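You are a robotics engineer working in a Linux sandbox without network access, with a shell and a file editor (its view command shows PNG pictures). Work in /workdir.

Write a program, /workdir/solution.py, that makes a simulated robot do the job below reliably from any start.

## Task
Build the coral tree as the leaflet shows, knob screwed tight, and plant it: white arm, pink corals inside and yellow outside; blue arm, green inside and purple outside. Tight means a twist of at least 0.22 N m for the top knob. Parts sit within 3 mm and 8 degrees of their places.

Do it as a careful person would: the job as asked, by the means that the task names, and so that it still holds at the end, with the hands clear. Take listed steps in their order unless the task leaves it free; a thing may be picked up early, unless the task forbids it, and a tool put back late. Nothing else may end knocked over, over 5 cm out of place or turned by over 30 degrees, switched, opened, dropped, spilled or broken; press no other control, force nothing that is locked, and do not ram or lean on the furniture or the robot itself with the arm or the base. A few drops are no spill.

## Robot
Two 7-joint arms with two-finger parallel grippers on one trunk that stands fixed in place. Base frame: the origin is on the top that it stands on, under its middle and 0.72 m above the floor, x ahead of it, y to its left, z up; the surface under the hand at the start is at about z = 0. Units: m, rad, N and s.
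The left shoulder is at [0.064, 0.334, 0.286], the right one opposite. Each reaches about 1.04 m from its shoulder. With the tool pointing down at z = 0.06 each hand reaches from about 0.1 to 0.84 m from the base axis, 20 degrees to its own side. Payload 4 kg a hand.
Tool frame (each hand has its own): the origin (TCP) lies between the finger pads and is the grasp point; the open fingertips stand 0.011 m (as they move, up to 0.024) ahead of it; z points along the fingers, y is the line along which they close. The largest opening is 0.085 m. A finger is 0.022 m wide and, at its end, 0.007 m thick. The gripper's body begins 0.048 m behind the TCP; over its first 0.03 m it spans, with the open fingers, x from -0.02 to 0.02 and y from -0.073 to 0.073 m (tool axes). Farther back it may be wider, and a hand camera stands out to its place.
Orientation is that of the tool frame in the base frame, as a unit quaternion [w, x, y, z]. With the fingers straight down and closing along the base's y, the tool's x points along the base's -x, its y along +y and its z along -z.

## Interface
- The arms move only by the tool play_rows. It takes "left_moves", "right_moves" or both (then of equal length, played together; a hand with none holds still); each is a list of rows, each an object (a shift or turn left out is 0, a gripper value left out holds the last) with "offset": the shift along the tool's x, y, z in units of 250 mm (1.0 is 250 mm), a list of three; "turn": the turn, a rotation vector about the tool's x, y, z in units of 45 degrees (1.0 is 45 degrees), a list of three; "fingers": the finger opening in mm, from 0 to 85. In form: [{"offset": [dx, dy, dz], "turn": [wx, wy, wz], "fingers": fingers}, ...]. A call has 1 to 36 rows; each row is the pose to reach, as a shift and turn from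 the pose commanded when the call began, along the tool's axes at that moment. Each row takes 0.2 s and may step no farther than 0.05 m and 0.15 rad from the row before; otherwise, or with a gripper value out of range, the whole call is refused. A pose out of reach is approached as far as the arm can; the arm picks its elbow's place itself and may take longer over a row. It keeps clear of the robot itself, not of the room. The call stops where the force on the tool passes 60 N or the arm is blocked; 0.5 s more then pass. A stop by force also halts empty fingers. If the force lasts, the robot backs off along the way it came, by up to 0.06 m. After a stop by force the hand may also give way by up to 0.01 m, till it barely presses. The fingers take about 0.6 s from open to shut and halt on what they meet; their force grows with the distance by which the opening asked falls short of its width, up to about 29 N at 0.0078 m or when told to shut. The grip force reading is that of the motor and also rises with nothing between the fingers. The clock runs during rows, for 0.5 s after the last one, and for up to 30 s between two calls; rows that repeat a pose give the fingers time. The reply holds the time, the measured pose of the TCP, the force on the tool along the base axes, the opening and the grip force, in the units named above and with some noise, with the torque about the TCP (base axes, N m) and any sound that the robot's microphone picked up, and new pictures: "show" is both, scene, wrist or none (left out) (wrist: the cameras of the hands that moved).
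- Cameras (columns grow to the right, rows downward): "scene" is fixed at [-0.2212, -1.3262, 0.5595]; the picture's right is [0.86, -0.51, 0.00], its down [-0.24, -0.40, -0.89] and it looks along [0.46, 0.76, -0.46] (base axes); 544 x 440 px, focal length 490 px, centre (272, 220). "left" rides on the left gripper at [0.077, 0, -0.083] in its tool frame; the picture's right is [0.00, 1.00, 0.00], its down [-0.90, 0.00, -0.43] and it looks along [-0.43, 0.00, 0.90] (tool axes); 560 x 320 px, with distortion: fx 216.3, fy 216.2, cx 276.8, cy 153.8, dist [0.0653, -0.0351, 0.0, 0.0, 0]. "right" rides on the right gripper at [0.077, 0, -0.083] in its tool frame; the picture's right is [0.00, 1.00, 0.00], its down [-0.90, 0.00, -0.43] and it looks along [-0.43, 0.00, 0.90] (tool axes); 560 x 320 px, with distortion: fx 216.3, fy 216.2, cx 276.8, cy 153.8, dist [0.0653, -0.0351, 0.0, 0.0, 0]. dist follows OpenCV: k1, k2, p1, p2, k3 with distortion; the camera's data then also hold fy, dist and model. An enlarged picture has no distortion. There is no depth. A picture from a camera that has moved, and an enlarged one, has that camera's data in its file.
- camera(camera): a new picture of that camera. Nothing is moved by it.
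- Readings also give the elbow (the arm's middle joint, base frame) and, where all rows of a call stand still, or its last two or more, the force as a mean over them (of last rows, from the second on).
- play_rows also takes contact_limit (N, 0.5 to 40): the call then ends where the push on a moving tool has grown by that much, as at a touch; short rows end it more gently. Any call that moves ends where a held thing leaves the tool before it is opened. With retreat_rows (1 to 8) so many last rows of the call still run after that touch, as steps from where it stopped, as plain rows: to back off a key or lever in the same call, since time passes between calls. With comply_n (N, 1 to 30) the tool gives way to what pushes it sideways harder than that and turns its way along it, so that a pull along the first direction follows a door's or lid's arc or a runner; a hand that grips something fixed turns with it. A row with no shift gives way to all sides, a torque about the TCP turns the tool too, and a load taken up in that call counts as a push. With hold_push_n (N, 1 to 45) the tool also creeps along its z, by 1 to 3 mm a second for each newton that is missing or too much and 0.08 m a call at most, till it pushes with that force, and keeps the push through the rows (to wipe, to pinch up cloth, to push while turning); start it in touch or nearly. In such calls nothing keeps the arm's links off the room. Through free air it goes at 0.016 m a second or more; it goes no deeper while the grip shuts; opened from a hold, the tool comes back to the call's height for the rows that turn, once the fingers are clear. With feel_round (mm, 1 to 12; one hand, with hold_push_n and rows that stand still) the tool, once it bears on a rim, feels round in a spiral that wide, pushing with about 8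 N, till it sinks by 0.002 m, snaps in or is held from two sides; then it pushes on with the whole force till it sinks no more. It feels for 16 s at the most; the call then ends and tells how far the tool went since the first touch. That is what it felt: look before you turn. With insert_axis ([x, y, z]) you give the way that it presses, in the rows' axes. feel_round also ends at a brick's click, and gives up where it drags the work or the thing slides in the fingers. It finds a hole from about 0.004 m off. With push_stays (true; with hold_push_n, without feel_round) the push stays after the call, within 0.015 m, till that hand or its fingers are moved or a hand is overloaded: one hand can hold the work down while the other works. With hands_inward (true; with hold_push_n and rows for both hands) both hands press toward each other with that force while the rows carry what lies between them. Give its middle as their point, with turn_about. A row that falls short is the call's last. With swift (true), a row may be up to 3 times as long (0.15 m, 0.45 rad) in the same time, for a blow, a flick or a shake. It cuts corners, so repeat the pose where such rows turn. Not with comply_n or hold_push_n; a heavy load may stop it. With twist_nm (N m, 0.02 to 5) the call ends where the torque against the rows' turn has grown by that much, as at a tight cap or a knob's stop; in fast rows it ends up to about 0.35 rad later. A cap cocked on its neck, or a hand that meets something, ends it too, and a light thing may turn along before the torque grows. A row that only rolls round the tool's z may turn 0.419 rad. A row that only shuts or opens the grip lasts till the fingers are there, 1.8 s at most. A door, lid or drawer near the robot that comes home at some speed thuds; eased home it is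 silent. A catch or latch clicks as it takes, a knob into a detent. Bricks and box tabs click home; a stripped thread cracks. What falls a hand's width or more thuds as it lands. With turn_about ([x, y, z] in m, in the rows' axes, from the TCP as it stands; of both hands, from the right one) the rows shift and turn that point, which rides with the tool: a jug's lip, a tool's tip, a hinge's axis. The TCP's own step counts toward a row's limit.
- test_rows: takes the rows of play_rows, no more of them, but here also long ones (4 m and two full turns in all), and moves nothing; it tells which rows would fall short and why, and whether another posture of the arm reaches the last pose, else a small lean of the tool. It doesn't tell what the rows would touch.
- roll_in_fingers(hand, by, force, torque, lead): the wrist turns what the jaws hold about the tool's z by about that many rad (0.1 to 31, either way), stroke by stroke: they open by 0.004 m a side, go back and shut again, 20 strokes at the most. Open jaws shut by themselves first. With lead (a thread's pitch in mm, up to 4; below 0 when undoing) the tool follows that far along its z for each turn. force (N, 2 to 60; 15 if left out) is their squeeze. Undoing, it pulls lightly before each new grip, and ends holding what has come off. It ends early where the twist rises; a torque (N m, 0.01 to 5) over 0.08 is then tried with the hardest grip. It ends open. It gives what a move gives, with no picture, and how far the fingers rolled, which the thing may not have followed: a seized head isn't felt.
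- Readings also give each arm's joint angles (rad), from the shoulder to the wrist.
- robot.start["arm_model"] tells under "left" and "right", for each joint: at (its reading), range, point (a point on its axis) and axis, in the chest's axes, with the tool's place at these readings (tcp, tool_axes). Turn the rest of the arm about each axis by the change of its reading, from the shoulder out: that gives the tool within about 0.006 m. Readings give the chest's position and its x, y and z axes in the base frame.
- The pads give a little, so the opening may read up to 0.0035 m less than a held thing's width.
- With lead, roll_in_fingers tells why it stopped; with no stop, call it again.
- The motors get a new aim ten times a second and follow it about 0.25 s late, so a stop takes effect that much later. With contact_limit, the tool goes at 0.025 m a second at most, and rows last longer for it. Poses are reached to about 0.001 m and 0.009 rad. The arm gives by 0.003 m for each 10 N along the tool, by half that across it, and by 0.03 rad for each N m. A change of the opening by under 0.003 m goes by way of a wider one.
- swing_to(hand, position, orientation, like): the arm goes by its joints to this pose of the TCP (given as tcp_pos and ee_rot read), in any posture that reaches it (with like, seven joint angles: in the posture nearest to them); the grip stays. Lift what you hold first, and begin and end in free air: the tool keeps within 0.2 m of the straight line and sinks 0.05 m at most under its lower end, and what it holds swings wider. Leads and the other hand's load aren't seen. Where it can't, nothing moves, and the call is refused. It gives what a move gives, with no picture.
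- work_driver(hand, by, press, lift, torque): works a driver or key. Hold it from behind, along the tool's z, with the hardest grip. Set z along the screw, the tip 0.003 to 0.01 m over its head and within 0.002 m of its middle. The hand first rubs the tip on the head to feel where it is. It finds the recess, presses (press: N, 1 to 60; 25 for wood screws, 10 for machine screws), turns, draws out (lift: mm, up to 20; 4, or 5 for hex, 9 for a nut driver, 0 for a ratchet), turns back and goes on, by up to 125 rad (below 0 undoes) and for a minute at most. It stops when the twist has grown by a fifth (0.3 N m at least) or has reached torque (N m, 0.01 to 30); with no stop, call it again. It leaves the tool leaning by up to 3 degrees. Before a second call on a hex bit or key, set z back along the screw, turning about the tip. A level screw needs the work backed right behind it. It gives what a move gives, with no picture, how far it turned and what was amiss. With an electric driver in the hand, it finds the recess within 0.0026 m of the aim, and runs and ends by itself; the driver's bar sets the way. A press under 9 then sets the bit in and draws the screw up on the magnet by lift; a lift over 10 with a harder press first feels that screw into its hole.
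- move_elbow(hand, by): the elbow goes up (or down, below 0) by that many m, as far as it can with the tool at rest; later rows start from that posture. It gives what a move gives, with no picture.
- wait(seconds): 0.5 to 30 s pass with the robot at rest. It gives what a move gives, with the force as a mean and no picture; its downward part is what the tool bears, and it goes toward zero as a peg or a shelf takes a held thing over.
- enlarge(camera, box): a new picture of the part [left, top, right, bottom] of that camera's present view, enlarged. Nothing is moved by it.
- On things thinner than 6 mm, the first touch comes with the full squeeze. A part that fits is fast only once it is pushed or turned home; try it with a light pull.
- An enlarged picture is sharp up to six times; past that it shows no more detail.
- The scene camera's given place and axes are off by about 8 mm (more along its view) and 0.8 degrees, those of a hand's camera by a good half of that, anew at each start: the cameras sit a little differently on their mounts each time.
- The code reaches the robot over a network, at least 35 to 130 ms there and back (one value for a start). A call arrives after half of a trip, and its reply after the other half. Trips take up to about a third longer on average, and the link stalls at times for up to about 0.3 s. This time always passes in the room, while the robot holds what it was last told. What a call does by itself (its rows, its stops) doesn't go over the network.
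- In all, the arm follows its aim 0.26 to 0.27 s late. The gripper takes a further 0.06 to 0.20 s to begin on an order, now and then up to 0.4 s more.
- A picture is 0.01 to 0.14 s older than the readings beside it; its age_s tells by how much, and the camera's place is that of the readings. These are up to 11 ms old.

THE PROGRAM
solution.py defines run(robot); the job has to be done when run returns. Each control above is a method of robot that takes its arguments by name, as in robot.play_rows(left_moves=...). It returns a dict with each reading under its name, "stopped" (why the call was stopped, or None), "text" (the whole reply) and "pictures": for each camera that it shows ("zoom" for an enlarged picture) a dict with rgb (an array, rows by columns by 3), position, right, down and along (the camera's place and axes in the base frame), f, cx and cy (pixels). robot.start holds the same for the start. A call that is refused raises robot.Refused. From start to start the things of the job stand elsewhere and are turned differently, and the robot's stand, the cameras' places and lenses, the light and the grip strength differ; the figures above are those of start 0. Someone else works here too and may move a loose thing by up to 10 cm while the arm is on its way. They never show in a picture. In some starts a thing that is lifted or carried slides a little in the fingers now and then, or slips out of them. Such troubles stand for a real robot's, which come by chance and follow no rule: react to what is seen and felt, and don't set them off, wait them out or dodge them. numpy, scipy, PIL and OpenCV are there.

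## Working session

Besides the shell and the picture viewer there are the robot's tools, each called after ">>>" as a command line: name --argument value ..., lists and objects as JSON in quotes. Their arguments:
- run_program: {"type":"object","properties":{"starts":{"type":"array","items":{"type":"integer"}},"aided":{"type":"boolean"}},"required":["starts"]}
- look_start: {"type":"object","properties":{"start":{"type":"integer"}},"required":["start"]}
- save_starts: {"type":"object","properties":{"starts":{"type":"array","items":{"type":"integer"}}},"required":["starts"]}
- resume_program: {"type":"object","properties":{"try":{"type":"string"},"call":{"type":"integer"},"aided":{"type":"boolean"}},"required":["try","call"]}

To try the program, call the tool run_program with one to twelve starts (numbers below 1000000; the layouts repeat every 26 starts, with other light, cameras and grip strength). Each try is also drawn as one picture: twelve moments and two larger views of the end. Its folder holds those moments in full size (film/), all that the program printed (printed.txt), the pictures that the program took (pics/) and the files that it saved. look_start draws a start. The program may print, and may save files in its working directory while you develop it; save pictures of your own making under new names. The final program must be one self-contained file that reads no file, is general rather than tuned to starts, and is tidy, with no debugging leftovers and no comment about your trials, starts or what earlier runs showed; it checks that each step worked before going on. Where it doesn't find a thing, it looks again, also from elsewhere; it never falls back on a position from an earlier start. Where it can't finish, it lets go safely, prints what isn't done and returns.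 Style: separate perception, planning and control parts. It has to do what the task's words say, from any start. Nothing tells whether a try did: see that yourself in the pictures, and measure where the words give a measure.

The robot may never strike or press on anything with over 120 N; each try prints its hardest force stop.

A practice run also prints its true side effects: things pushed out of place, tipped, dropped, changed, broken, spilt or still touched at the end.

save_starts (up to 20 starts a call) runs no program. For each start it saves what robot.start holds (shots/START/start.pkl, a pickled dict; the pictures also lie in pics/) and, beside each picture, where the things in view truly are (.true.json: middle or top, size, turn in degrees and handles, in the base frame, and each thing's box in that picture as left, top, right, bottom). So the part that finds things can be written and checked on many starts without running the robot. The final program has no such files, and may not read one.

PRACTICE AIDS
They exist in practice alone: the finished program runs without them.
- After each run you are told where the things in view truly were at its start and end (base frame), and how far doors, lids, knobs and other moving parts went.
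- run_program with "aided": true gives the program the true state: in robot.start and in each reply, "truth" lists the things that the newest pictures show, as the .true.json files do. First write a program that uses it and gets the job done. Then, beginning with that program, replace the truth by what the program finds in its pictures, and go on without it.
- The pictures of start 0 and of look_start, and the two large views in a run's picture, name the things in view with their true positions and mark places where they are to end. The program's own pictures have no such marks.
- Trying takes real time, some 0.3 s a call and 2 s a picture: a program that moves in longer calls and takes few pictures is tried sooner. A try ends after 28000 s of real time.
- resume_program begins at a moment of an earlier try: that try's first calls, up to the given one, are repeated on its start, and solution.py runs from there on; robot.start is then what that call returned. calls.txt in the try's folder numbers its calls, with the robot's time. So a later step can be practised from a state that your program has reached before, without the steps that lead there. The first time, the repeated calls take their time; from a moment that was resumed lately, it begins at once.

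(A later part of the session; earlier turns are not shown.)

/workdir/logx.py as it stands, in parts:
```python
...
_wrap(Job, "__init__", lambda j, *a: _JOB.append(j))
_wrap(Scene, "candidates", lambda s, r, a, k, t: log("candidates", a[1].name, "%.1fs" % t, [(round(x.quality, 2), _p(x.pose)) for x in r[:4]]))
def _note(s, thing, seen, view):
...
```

>>> run_program --starts '[0,3]' --aided true

```text
start 0: the program ran to its end; ended at 66 s after 18 calls; force stops 0; side effects: none; picture: runs/012_start0/film.png
truly, at the start (base frame, m): ballast weight middle [0.162, -0.366, 0.008], turned -104.0 degrees; ballast weight middle [0.395, -0.311, 0.008], turned -84.0 degrees; long collar middle [0.105, -0.747, 0.025], turned -65.0 degrees; white arm middle [0.248, -0.917, 0.006], turned -6.0 degrees; long collar middle [0.161, -0.674, 0.025], turned -97.0 degrees; blue arm middle [0.273, -0.825, 0.006], turned 1.0 degrees; short collar middle [0.298, -0.75, 0.013], turned -85.0 degrees; number tag middle [0.337, -0.678, 0.004], turned -88.0 degrees; pink coral middle [0.186, -0.188, 0.033], turned -103.0 degrees; pink coral middle [0.304, -0.158, 0.033], turned -53.0 degrees; yellow coral middle [0.356, -0.171, 0.041], turned -103.0 degrees; yellow coral middle [0.238, -0.2, 0.041], turned -53.0 degrees; green coral middle [0.199, -0.133, 0.029], turned -103.0 degrees; green coral middle [0.291, -0.213, 0.029], turned -53.0 degrees; purple coral middle [0.251, -0.146, 0.037], turned -103.0 degrees; purple coral middle [0.343, -0.225, 0.037], turned -53.0 degrees
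truly, at the end (base frame, m): ballast weight middle [0.162, -0.366, 0.008], turned -104.0 degrees; ballast weight middle [0.395, -0.311, 0.008], turned -84.0 degrees; long collar middle [0.105, -0.747, 0.025], turned -65.0 degrees; white arm middle [0.248, -0.917, 0.006], turned -6.0 degrees; long collar middle [0.161, -0.674, 0.025], turned -97.0 degrees; blue arm middle [0.273, -0.825, 0.006], turned 1.0 degrees; short collar middle [0.298, -0.75, 0.013], turned -85.0 degrees; number tag middle [0.337, -0.678, 0.004], turned -88.0 degrees; pink coral middle [0.186, -0.188, 0.033], turned -103.0 degrees; pink coral middle [0.304, -0.158, 0.033], turned -53.0 degrees; yellow coral middle [0.356, -0.171, 0.041], turned -103.0 degrees; yellow coral middle [0.238, -0.2, 0.041], turned -53.0 degrees; green coral middle [0.199, -0.133, 0.029], turned -103.0 degrees; green coral middle [0.291, -0.213, 0.029], turned -53.0 degrees; purple coral middle [0.251, -0.146, 0.037], turned -103.0 degrees; purple coral middle [0.343, -0.225, 0.037], turned -53.0 degrees
Traceback (most recent call last):
  File "solution.py", line 1667, in run
    _run(_Spy(robot))
    ~~~~^^^^^^^^^^^^^
  File "solution.py", line 1593, in run
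    job.survey()
    ~~~~~~~~~~^^
  File "solution.py", line 1473, in survey
    scene.things.append(Thing(kind, self.hunt(kind, stand.middle, views)))
                                    ~~~~~~~~~^^^^^^^^^^^^^^^^^^^^^^^^^^^
  File "solution.py", line 1490, in hunt
    close = self.look_at(middle, 0.42 if self.scene.missing() else 0.25, kind.radius + 0.04)
  File "solution.py", line 1433, in look_at
    raise Mishap("there is no place to look from")
<run_path>.Mishap: there is no place to look from

sim 66 s, real 75 s, 18 calls, 8 pictures

start 3: the program ran to its end; ended at 142 s after 44 calls; force stops 0; side effects: none; picture: runs/012_start3/film.png
truly, at the start (base frame, m): ballast weight middle [0.108, 0.061, 0.008], turned -117.0 degrees; ballast weight middle [0.415, 0.061, 0.008], turned -117.0 degrees; long collar middle [0.146, -0.329, 0.025], turned -69.0 degrees; white arm middle [0.312, -0.529, 0.006], turned 11.0 degrees; long collar middle [0.131, -0.197, 0.025], turned -87.0 degrees; blue arm middle [0.321, -0.422, 0.006], turned 0.0 degrees; short collar middle [0.341, -0.318, 0.013], turned -67.0 degrees; number tag middle [0.403, -0.213, 0.004], turned -81.0 degrees; pink coral middle [0.287, 0.199, 0.033], turned -103.0 degrees; pink coral middle [0.405, 0.229, 0.033], turned -53.0 degrees; yellow coral middle [0.457, 0.216, 0.041], turned -103.0 degrees; yellow coral middle [0.339, 0.186, 0.041], turned -53.0 degrees; green coral middle [0.299, 0.254, 0.029], turned -103.0 degrees; green coral middle [0.392, 0.174, 0.029], turned -53.0 degrees; purple coral middle [0.352, 0.241, 0.037], turned -103.0 degrees; purple coral middle [0.445, 0.162, 0.037], turned -53.0 degrees
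truly, at the end (base frame, m): ballast weight middle [0.108, 0.061, 0.008], turned -117.0 degrees; ballast weight middle [0.415, 0.061, 0.008], turned -117.0 degrees; long collar middle [0.146, -0.329, 0.025], turned -69.0 degrees; white arm middle [0.312, -0.529, 0.006], turned 11.0 degrees; long collar middle [0.131, -0.197, 0.025], turned -87.0 degrees; blue arm middle [0.321, -0.422, 0.006], turned 0.0 degrees; short collar middle [0.341, -0.318, 0.013], turned -67.0 degrees; number tag middle [0.403, -0.213, 0.004], turned -81.0 degrees; pink coral middle [0.287, 0.199, 0.033], turned -103.0 degrees; pink coral middle [0.405, 0.229, 0.033], turned -53.0 degrees; yellow coral middle [0.457, 0.216, 0.041], turned -103.0 degrees; yellow coral middle [0.339, 0.186, 0.041], turned -53.0 degrees; green coral middle [0.299, 0.254, 0.029], turned -103.0 degrees; green coral middle [0.392, 0.174, 0.029], turned -53.0 degrees; purple coral middle [0.352, 0.241, 0.037], turned -103.0 degrees; purple coral middle [0.445, 0.162, 0.037], turned -53.0 degrees
)
    ~~~~^^^^^^^^^^^^^
  File "solution.py", line 1593, in run
    job.survey()
    ~~~~~~~~~~^^
  File "solution.py", line 1473, in survey
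    scene.things.append(Thing(kind, self.hunt(kind, stand.middle, views)))
                                    ~~~~~~~~~^^^^^^^^^^^^^^^^^^^^^^^^^^^
  File "solution.py", line 1485, in hunt
    views = [self.look_at(point, 0.45, 0.24, facing=facing)]
             ~~~~~~~~~~~~^^^^^^^^^^^^^^^^^^^^^^^^^^^^^^^^^^
  File "solution.py", line 1435, in look_at
    self.calibrate(arm)
    ~~~~~~~~~~~~~~^^^^^
  File "solution.py", line 1446, in calibrate
    views = [self.look_at(mark.middle, away, radius, [arm], facing) for away, radius, facing in (
             ~~~~~~~~~~~~^^^^^^^^^^^^^^^^^^^^^^^^^^^^^^^^^^^^^^^^^^
  File "solution.py", line 1433, in look_at
    raise Mishap("there is no place to look from")
<run_path>.Mishap: there is no place to look from

sim 142 s, real 160 s, 44 calls, 19 pictures
```

```bash
cd /workdir && wc -l src/*.py; sed -i 's/round(x.quality, 2), _p(x.pose)/round(float(x.quality), 2), _p(x.pose)[:-9]/' logx.py; grep -h candidates runs/012_start0/log.txt runs/012_start3/log.txt | sed 's/np.float64//g; s/ lean 0.0//g' | cut -c1-170
```

```text
  181 src/1_geometry.py
  204 src/2_kit.py
  394 src/3_perception.py
  176 src/4_scene.py
  311 src/5_planning.py
  117 src/6_control.py
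  212 src/7_job.py
 1595 total
  12.5 candidates stand 0.2s [(0.62, '[ 291.8 -518.3    0. ] yaw 90.2')]
  49.6 candidates blue arm 0.8s [(0.93, '[ 272.7 -824.7    0. ] yaw 0.7'), (0.4, '[ 249.2 -824.9    0. ] yaw 0.7'), ((0.35), '[ 442.5 -822.7    0. ] yaw 0.7')]
  49.6 candidates white arm 1.0s [(0.91, '[ 247.4 -916.7    0. ] yaw 174.3')]
  49.6 candidates number tag 0.7s [(0.95, '[ 337.1 -677.3    0. ] yaw 1.1')]
  49.6 candidates top knob 0.2s [(0.85, '[ 231.  -300.4    0. ] yaw -35.0')]
  49.6 candidates tray 0.7s [(1.04, '[ 270.6 -178.5    0. ] yaw 166.5'), ((0.61), '[ 231.1 -169.     0. ] yaw 166.4'), ((0.56), '[ 229.4 -112.3    0. ] yaw 76.6')]
  49.6 candidates ballast weight 2.1s [(0.81, '[ 162.5 -365.2    0. ] yaw -14.1'), (0.69, '[ 395. -311.    0.] yaw 5.9'), (0.41, '[221.8 214.5   0. ] yaw 1.7'), ((0.36), 
  49.6 candidates long collar 1.2s [(0.94, '[ 105.5 -746.5    0. ] yaw 25.6'), (0.89, '[ 160.9 -674.1    0. ] yaw -6.9')]
  49.6 candidates short collar 0.9s [(0.59, '[ 297.9 -749.8    0. ] yaw 4.6'), (0.42, '[  521.4 -1185.6     0. ] yaw 34.2')]
  49.6 candidates short collar 0.9s [(0.59, '[ 297.9 -749.8    0. ] yaw 4.6'), (0.42, '[  521.4 -1185.6     0. ] yaw 34.2')]
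  66.1 candidates short collar 0.2s [(0.53, '[ 298.7 -749.8    0. ] yaw 4.7')]
  14.6 candidates stand 0.2s [(0.88, '[ 288.7 -131.5    0. ] yaw 90.3')]
  46.2 candidates blue arm 0.8s [(0.97, '[ 320.8 -421.5    0. ] yaw 0.5'), (0.51, '[ 370.9 -421.1    0. ] yaw 0.5'), ((0.35), '[ 490.9 -420.1    0. ] yaw 0.5')]
  46.2 candidates white arm 1.0s [(0.97, '[ 311.6 -528.7    0. ] yaw 10.6'), ((0.42), '[ 473.9 -498.4    0. ] yaw 10.6'), (0.41, '[ 154.5 -557.6    0. ] yaw 10.5')]
  46.2 candidates number tag 0.7s [(0.97, '[ 402.6 -212.8    0. ] yaw 8.4')]
  46.2 candidates top knob 0.2s [(0.9, '[221.   31.5   0. ] yaw -34.6')]
  46.2 candidates tray 0.7s [(0.64, '[369.5 198.9   0. ] yaw 167.6'), ((0.48), '[413.2 143.4   0. ] yaw 76.1'), ((0.21), '[  89.2 -647.8    0. ] yaw -0.0'), ((0.09), '[ 3
  46.2 candidates ballast weight 2.2s [(0.78, '[108.4  60.3   0. ] yaw -26.5'), (0.36, '[419.8  57.7   0. ] yaw 154.3'), (0.36, '[405.5  64.8   0. ] yaw 61.5')]
  46.2 candidates long collar 1.1s [(0.82, '[ 146.2 -328.7    0. ] yaw 21.4'), (0.79, '[ 131.3 -197.2    0. ] yaw 3.2'), (0.4, '[ 477.  -605.7    0. ] yaw 1.4'), (0.27, '
  46.2 candidates short collar 1.0s [(0.59, '[ 341.2 -317.5    0. ] yaw 23.2'), (0.48, '[ 499.7 -684.6    0. ] yaw 129.3'), (0.41, '[ 541.9 -769.8    0. ] yaw 26.9'), (0.
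  46.2 candidates ballast weight 1.9s [(0.36, '[419.8  57.7   0. ] yaw 154.3'), (0.36, '[405.5  64.8   0. ] yaw 61.5')]
  61.4 candidates ballast weight 0.4s []
  64.3 candidates ballast weight 0.4s []
  69.8 candidates ballast weight 0.3s [(0.41, '[417.6  56.6   0. ] yaw 151.3')]
  81.2 candidates ballast weight 0.3s []
  88.6 candidates ballast weight 0.3s []
  93.3 candidates ballast weight 0.4s [(0.39, '[406.5  66.7   0. ] yaw 61.6')]
 100.5 candidates ballast weight 0.4s []
 114.5 candidates ballast weight 0.3s []
 121.2 candidates ballast weight 0.4s [(0.48, '[ 483.8 -628.3    0. ] yaw -0.4')]
 124.0 candidates ballast weight 0.4s []
 133.4 candidates ballast weight 0.4s []
 142.2 candidates ballast weight 0.3s []
```

```bash
cd /workdir; ls; wc -l src/*.py; ls runs | tail -20
```

```text
ba0.py
build.py
core.py
dev.py
ed.py
logx.py
mont.py
pics
rect.py
runs
sh.py
shots
show.py
solution.py
src
start0
t1.py
t2.py
t3.py
t4.py
t5.py
t6.py
tmp
xlib.py
  181 src/1_geometry.py
  204 src/2_kit.py
  394 src/3_perception.py
  176 src/4_scene.py
  311 src/5_planning.py
  117 src/6_control.py
  212 src/7_job.py
 1595 total
005_start0
006_start0
007_start13
007_start22
007_start7
007_start8
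008_start0
009_start0
010_start0
010_start3
011_start13
011_start22
011_start27
011_start30
011_start41
011_start45
011_start7
011_start8
012_start0
012_start3
```

```bash
cd /workdir; cat src/1_geometry.py src/2_kit.py
```

```text
"""Builds the coral tree as its leaflet shows, screws the knob tight and plants the corals.

The file has six parts: geometry, the kit, perception, planning, control and the job itself.
Poses are 4 x 4 matrices in the base frame unless said otherwise; units are m, rad, N and N m.
"""
import itertools
import math
from dataclasses import dataclass, field
from functools import lru_cache

import cv2
import numpy as np
from scipy.optimize import least_squares, linear_sum_assignment
from scipy.spatial.transform import Rotation

# ======================================================================================
# Geometry
# ======================================================================================

X, Y, Z = np.eye(3)
DEGREE = np.pi / 180


def frame(position=(0, 0, 0), rotation=None):
    pose = np.eye(4)
    pose[:3, 3] = position
    if rotation is not None:
        pose[:3, :3] = rotation
    return pose


def shift(x=0.0, y=0.0, z=0.0):
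    return frame((x, y, z))


def turn(vector):
    return frame(rotation=cv2.Rodrigues(np.asarray(vector, float))[0])


def twist(six):
    """The pose given by a shift and a rotation vector."""
    return frame(six[:3]) @ turn(six[3:])


def on_table(x, y, yaw=0.0, z=0.0):
    return twist((x, y, z, 0, 0, yaw))


def inverse(pose):
    return frame(-pose[:3, 3] @ pose[:3, :3], pose[:3, :3].T)


def apply(pose, points):
    return np.asarray(points) @ pose[:3, :3].T + pose[:3, 3]


def rotation_vector(pose):
    return Rotation.from_matrix(pose[:3, :3]).as_rotvec()


def distance(a, b):
    return float(np.linalg.norm(a[:3, 3] - b[:3, 3]))


def angle(a, b):
    return float(np.arccos(np.clip((np.sum(a[:3, :3] * b[:3, :3]) - 1) / 2, -1, 1)))


def step_between(a, b):
    """The shift and rotation vector that lead from a to b, in a's axes."""
    step = inverse(a) @ b
    return np.r_[step[:3, 3], rotation_vector(step)]


def straight(a, b):
    """Poses along the straight way from a to b."""
    n = math.ceil(max(distance(a, b) / 0.02, angle(a, b) / 0.12, 1))
    step = step_between(a, b)
    return [a @ twist(step * k / n) for k in range(n + 1)]


def lean(pose):
    """The angle between the pose's z and the vertical."""
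    return math.acos(np.clip(pose[2, 2], -1, 1))


def pointing_down(yaw, tilt=0.0):
    """Tool axes with the fingers down; a positive tilt brings the camera over the fingertips."""
    return turn(Z * yaw) @ turn(Y * (np.pi + tilt))


def ring(radius, z, x=0.0, y=0.0, corners=24):
    a = np.arange(corners) * 2 * np.pi / corners
    return np.c_[x + radius * np.cos(a), y + radius * np.sin(a), np.full(corners, z)]


def rectangle(length, width, z):
    return np.array([(a * length / 2, b * width / 2, z) for a, b in ((1, 1), (-1, 1), (-1, -1), (1, -1))])


def ball(centre, radius):
    k = np.arange(160) + 0.5
    z = 1 - k / 80
    flat = np.sqrt(1 - z * z)
    return np.add(centre, radius * np.c_[flat * np.cos(2.39996 * k), flat * np.sin(2.39996 * k), z])


class Solid:
    """A box or an upright cylinder, kept as ten planes so that many are tested at once."""

    NORMALS = np.vstack([ring(1, 0, corners=8), Z, -Z])

    def __init__(self, pose, size, is_round=False):
        self.pose, self.size, self.is_round = pose, np.array(size, float), is_round
        reach = np.abs(self.NORMALS) @ self.size / 2
        if is_round:
            reach[:8] = self.size[0] / 2
        normals = self.NORMALS @ pose[:3, :3].T
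        self.planes = np.c_[normals, -reach - normals @ pose[:3, 3]].astype(np.float32)
        half = np.abs(pose[:3, :3]) @ self.size / 2
        self.low, self.high = pose[:3, 3] - half, pose[:3, 3] + half

    def moved(self, pose):
        return Solid(pose @ self.pose, self.size, self.is_round)

    def grown(self, margin):
        return Solid(self.pose, self.size + 2 * margin, self.is_round)

    def corners(self):
        shape = ring(0.5, 0, corners=12) if self.is_round else rectangle(1, 1, 0)
        return apply(self.pose, np.vstack([shape - Z / 2, shape + Z / 2]) * self.size)

    def gap(self, points):
        """A lower bound of each point's distance; below zero inside."""
        flat = np.reshape(points, (-1, 3)).astype(np.float32)
        return (self.planes[:, :3] @ flat.T + self.planes[:, 3:]).max(0).reshape(np.shape(points)[:-1])

    def spheres(self, largest=0.010):
        """Rows of (x, y, z, radius) that fill the solid and mark its corners."""
        radius = min(largest, self.size.min() / 2)
        room = self.size / 2 - radius
        axes = [np.linspace(-r, r, int(np.ceil(2 * r / (1.6 * radius) - 1e-6)) + 1) for r in room]
        centres = np.array(list(itertools.product(*axes)))
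        if self.is_round:
            out = np.linalg.norm(centres[:, :2], axis=1, keepdims=True)
            centres[:, :2] *= np.minimum(1, room[0] / (out + 1e-9))
        return np.vstack([np.insert(apply(self.pose, centres), 3, radius, axis=1),
                          np.insert(self.corners(), 3, 0, axis=1)])


def block(xs, ys, zs):
    spans = np.array([xs, ys, zs], float)
    return Solid(frame(spans.mean(1)), np.ptp(spans, axis=1))


def slab(length, width, foot, top, x=0.0, y=0.0, is_round=False):
    return Solid(shift(x, y, (foot + top) / 2), (length, width, top - foot), is_round)


def cylinder(diameter, foot, top, x=0.0, y=0.0):
    return slab(diameter, diameter, foot, top, x, y, is_round=True)


def rod(start, end, diameter):
    along = np.subtract(end, start)
    axes = Rotation.align_vectors([along], [Z])[0].as_matrix()
    return Solid(frame(start + along / 2, axes), (diameter, diameter, np.linalg.norm(along)), is_round=True)


def hidden(eye, points, solids, margin=0.0):
    """For each point, whether one of the solids, grown by the margin, stands between it and the eye."""
    if not solids or not len(points):
        return np.zeros(len(points), bool)
    planes = np.array([s.planes for s in solids], float)
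    at_eye = (planes[..., :3] @ eye + planes[..., 3] - margin)[..., None]
    slope = planes[..., :3] @ (points - eye).T + 1e-12
    crossing = -at_eye / slope
    enter = np.where(slope < 0, crossing, 0).max(1)
    leave = np.where(slope > 0, crossing, 1).min(1)
    return (np.maximum(enter, 0) < np.minimum(leave, 0.985)).any(0)


# ======================================================================================
# The kit, the leaflet's steps and the shape of the robot
# ======================================================================================


@dataclass(eq=False)
class Contour:
    """A convex shape whose outline shows in a picture: the cue is higher inside than outside."""
    corners: np.ndarray
    cue: str
    facing: np.ndarray = None       # set for a flat shape, which is seen from this side only
    is_hole: bool = False


@dataclass(eq=False)
class Kind:
    """A kind of thing. Its frame lies in the middle of its body's underside, x along the long side."""
    name: str
    size: tuple                     # of the body, which is what the fingers hold
    colour: str
    contours: list
    fits: int = 2                   # in how many turns about z it fits its seat; 0 for any
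    is_round: bool = False
    extras: list = field(default_factory=list)      # solids besides the body
    peg: float = 0.0                # length of the peg under the body

    def __post_init__(self):
        self.solids = [slab(*self.size[:2], 0, self.size[2], is_round=self.is_round)] + self.extras
        self.middle = Z * self.size[2] / 2
        self.corners = np.vstack([solid.corners() for solid in self.solids])
        self.grip_floor = 0.0018 if self.size[2] < 0.02 else max(0.005, self.size[2] - 0.028)
        self.radius = max(np.linalg.norm(c.corners - self.middle, axis=1).max() for c in self.contours)


def through_holes(height, square=True, round_at=(), radius=0.0055):
    holes = []
    for z, facing in ((height, Z), (0.0, -Z)):
        shapes = [rectangle(0.021, 0.021, z)] * square + [ring(radius, z, x) for x in round_at]
        holes += [Contour(shape, "dark", facing, is_hole=True) for shape in shapes]
    return holes


def bright_part(name, size, colour, fits, round_at=(), is_round=False):
    """A part whose top face stands out from its shaded sides."""
    faces = [Contour(ring(size[0] / 2, z, corners=36) if is_round else rectangle(*size[:2], z), colour, facing)
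             for z, facing in ((size[2], Z), (0.0, -Z))]
    return Kind(name, size, colour, faces + through_holes(size[2], True, round_at), fits, is_round)


def dark_part(name, size, fits, holes):
    """A part of which the silhouette stands out."""
    corners = np.vstack([rectangle(size[0] - 0.0006, size[1] - 0.0006, z) for z in (0.0003, size[2] - 0.0003)])
    return Kind(name, size, "dark", [Contour(corners, "dark")] + holes, fits)


def coral(colour, height, limbs):
    """A grey disc with a peg below and coloured limbs above, each (start, end, radius) in mm."""
    contours = [Contour(np.vstack([ball(a, r), ball(b, r)]) / 1000, colour) for a, b, r in limbs]
    contours.append(Contour(np.vstack([ring(0.0137, 0.0005), ring(0.0137, 0.0075)]), "white"))
    return Kind(colour + " coral", (0.028, 0.028, 0.008), colour, contours, 0, True,
                [cylinder(0.027, 0.010, height), cylinder(0.010, -0.016, 0)], peg=0.016)


PLATE_TOP, POST_TOP, STUD_TOP, PIN_TOP = 0.012, 0.168, 0.185, 0.033
PINS = [(x, y) for x in (-0.072, 0.072) for y in (-0.016, 0.016)]
TRAY_HOLES = [shift(x, y, 0.022) for x in (-0.081, -0.027, 0.027, 0.081) for y in (-0.028, 0.028)]

STAND = Kind("stand", (0.22, 0.13, PLATE_TOP), "slate",
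             [Contour(rectangle(0.219, 0.129, PLATE_TOP - 0.0003), "slate", Z),
              Contour(np.vstack([ring(0.004, POST_TOP), ring(0.004, STUD_TOP - 0.001)]), "white")],
             extras=[slab(0.02, 0.02, 0, POST_TOP), cylinder(0.009, POST_TOP, STUD_TOP)]
             + [cylinder(0.009, 0, PIN_TOP, x, y) for x, y in PINS])
TRAY = dark_part("tray", (0.22, 0.11, 0.022), 2, [])
WEIGHT = dark_part("ballast weight", (0.06, 0.048, 0.016), 2, through_holes(0.016, False, (-0.016, 0.016), 0.005))
SHORT_COLLAR = dark_part("short collar", (0.03, 0.03, 0.025), 4, through_holes(0.025))
LONG_COLLAR = bright_part("long collar", (0.03, 0.03, 0.05), "white", 4)
WHITE_ARM = bright_part("white arm", (0.31, 0.036, 0.012), "white", 2, (-0.13, -0.08, 0.08, 0.13))
BLUE_ARM = bright_part("blue arm", (0.26, 0.036, 0.012), "blue", 2, (-0.11, -0.06, 0.06, 0.11))
TAG = bright_part("number tag", (0.048, 0.048, 0.008), "yellow", 4, is_round=True)
KNOB = Kind("top knob", (0.036, 0.036, 0.035), "orange",
            [Contour(np.vstack([ring(0.0177, 0.0), ring(0.0177, 0.026), ring(0.011, 0.035)]), "orange")], 0, True)
PINK = coral("pink", 0.038, [((0, 0, 21), (0, 0, 24), 13.5)])
GREEN = coral("green", 0.030, [((0, 0, 17), (0, 0, 18), 12)])
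YELLOW = coral("yellow", 0.053, [((0, 0, 8), (0, 0, 50), 3)])
PURPLE = coral("purple", 0.045, [((0, 0, 8), (0, 0, 40), 8)])
CORALS = (PINK, GREEN, YELLOW, PURPLE)

LEAFLET_WIDTH, LEAFLET_SLOPE = 0.42, 62 * DEGREE
THREAD_LENGTH, THREAD_PITCH = 0.005, 0.001
TIGHT = 0.22


@dataclass(eq=False)
class Step:
    """A step of the leaflet: a part sinks by `depth` into its seat, which is given in the frame of its base."""
    kind: Kind
    base: Kind
    seat: np.ndarray
    depth: float


def leaflet_steps():
    steps = [Step(WEIGHT, STAND, on_table(x, 0, 90 * DEGREE, PLATE_TOP), PIN_TOP - PLATE_TOP) for x in (-0.072, 0.072)]
    height = PLATE_TOP
    for kind, yaw in ((LONG_COLLAR, 0), (WHITE_ARM, 0), (LONG_COLLAR, 0), (BLUE_ARM, 90), (SHORT_COLLAR, 0), (TAG, 0)):
        steps.append(Step(kind, STAND, on_table(0, 0, yaw * DEGREE, height), STUD_TOP - height))
        height += kind.size[2]
    steps.append(Step(KNOB, STAND, shift(z=height + THREAD_LENGTH), STUD_TOP - height - THREAD_LENGTH))
    for kind, base, x in ((PINK, WHITE_ARM, 0.08), (YELLOW, WHITE_ARM, 0.13),
                          (GREEN, BLUE_ARM, 0.06), (PURPLE, BLUE_ARM, 0.11)):
        steps += [Step(kind, base, shift(side * x, 0, base.size[2]), kind.peg) for side in (-1, 1)]
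    return steps


STEPS = leaflet_steps()
KIT = [STAND, TRAY] + [step.kind for step in STEPS]

CAMERA_MOUNT = shift(0.077, 0, -0.0827) @ turn(Y * -25.5 * DEGREE) @ turn(Z * 90 * DEGREE)
TRUNK = [cylinder(0.11, 0, 0.1), block((-0.12, 0.08), (-0.03, 0.03), (0, 0.105)), rod((0, 0, 0.1), (-0.2, 0, 0.85), 0.06)]


def fingertip(opening):
    """How far the fingertips stand ahead of the TCP: they move on an arc."""
    return 0.05715 * np.sqrt(1 - ((opening / 2 - 0.0052) / 0.05715) ** 2) - 0.0327


def hand_shape(opening):
    """The hand in the tool frame, as three lists of solids: fingers, knuckles, and all behind them."""
    half, tip = opening / 2, fingertip(opening)
    fingers, knuckles = [], []
    for side in (-1, 1):
        fingers += [block((-0.011, 0.011), side * np.add(half, (0, 0.007)), (tip - 0.038, tip)),
                    block((-0.009, 0.009), side * np.add(half, (0.005, 0.0145)), (tip - 0.038, tip - 0.008))]
        knuckles += [block((-0.019, 0.019), side * np.add(half, (0, 0.034)), (tip - 0.054, tip - 0.036)),
                     block((-0.020, 0.020), (side * 0.3 * half, side * min(half + 0.046, 0.075)), (-0.056, tip - 0.050))]
    behind = [block((-0.020, 0.020), (-0.073, 0.073), (-0.100, -0.048)),        # body
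              block((-0.055, -0.031), (-0.013, 0.013), (-0.126, -0.084)),       # cable socket
              block((0.067, 0.102), (-0.014, 0.014), (-0.119, -0.083)),         # hand camera
              block((0.036, 0.072), (-0.010, 0.010), (-0.128, -0.098)),         # its stalk
              block((0.038, 0.081), (-0.047, 0.047), (-0.178, -0.142)),         # housing on the wrist
              cylinder(0.080, -0.150, -0.086)]                                  # coupling
    return fingers, knuckles, behind


class Kinematics:
    """An arm whose shoulder axes meet, as do those of its wrist; with all joints at zero it points straight up."""

    def __init__(self, model, chest):
        placed, points, axes = chest, [], []
        for reading, point, axis in zip(model["at"], model["point"], np.array(model["axis"])):
            points.append(apply(placed, point))
            axes.append(placed[:3, :3] @ axis)
            placed = placed @ frame(point) @ turn(-reading * axis) @ inverse(frame(point))
        tool = placed @ frame(model["tcp"], np.transpose(model["tool_axes"]))
        self.signs = np.sign(np.sum(axes, axis=1))
        self.shoulder = np.r_[points[0][:2], points[1][2]]
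        self.lengths = np.diff([points[1][2], points[3][2], points[5][2], tool[2, 3]])
        self.flange = frame(rotation=tool[:3, :3])
        self.low, self.high = np.transpose(model["range"])
        self.column = cylinder(0.115, 0, self.shoulder[2] + 0.14, *self.shoulder[:2])

    def forward(self, joints):
        """The places of the elbow and the wrist, and the tool's pose."""
        a = self.signs * joints
        pose, places = frame(self.shoulder), []
        for k, length in enumerate(self.lengths):
            pose = pose @ turn(Z * a[2 * k]) @ turn(Y * a[2 * k + 1]) @ shift(z=length)
            places.append(pose[:3, 3])
        return places[0], places[1], pose @ turn(Z * a[6]) @ self.flange

    def wrist(self, tool):
        return tool[:3, 3] - self.lengths[2] * tool[:3, 2]

    def solve(self, tool, near=None):
        """The joint angles that give this pose with the elbow up, or None; `near` keeps the wrist from flipping."""
        upper, fore, _ = self.lengths
        x, y, z = self.wrist(tool) - self.shoulder
        bend = (x * x + y * y + z * z - upper ** 2 - fore ** 2) / (2 * upper * fore)
        if abs(bend) > 0.95:
            return None
        swing, elbow = math.atan2(y, x), math.acos(bend)
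        lift = math.atan2(math.hypot(x, y), z) - math.atan2(fore * math.sin(elbow), upper + fore * bend)
        rest = (turn(Z * swing) @ turn(Y * (lift + elbow))).T @ tool @ self.flange.T
        side = math.copysign(1, rest[0, 2] if near is None else
                             rest[0, 2] * math.cos(near[4]) + rest[1, 2] * math.sin(self.signs[4] * near[4]))
        return self.signs * (swing, lift, 0, elbow, math.atan2(side * rest[1, 2], side * rest[0, 2]),
                             side * math.acos(max(-1, min(1, rest[2, 2]))),
                             math.atan2(side * rest[2, 1], -side * rest[2, 0]))

    def strain(self, joints):
        """A cost that rises near the joints' ends."""
        if joints is None:
            return math.inf
        left = np.minimum(joints - self.low, self.high - joints)
        left[3] = min(left[3], joints[3] - 0.3)
        return math.inf if left.min() < 0.03 else float((np.maximum(1 - left / 0.25, 0) ** 2).sum())

    def links(self, joints):
        """The column, the upper arm and the forearm as solids."""
        elbow, wrist, tool = self.forward(joints)
        ends = np.vstack([np.linspace(self.shoulder, elbow, 4), wrist, apply(tool, -0.15 * Z)])
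        return [self.column] + [rod(a, b, 0.1) for a, b in zip(ends, ends[1:])]
```

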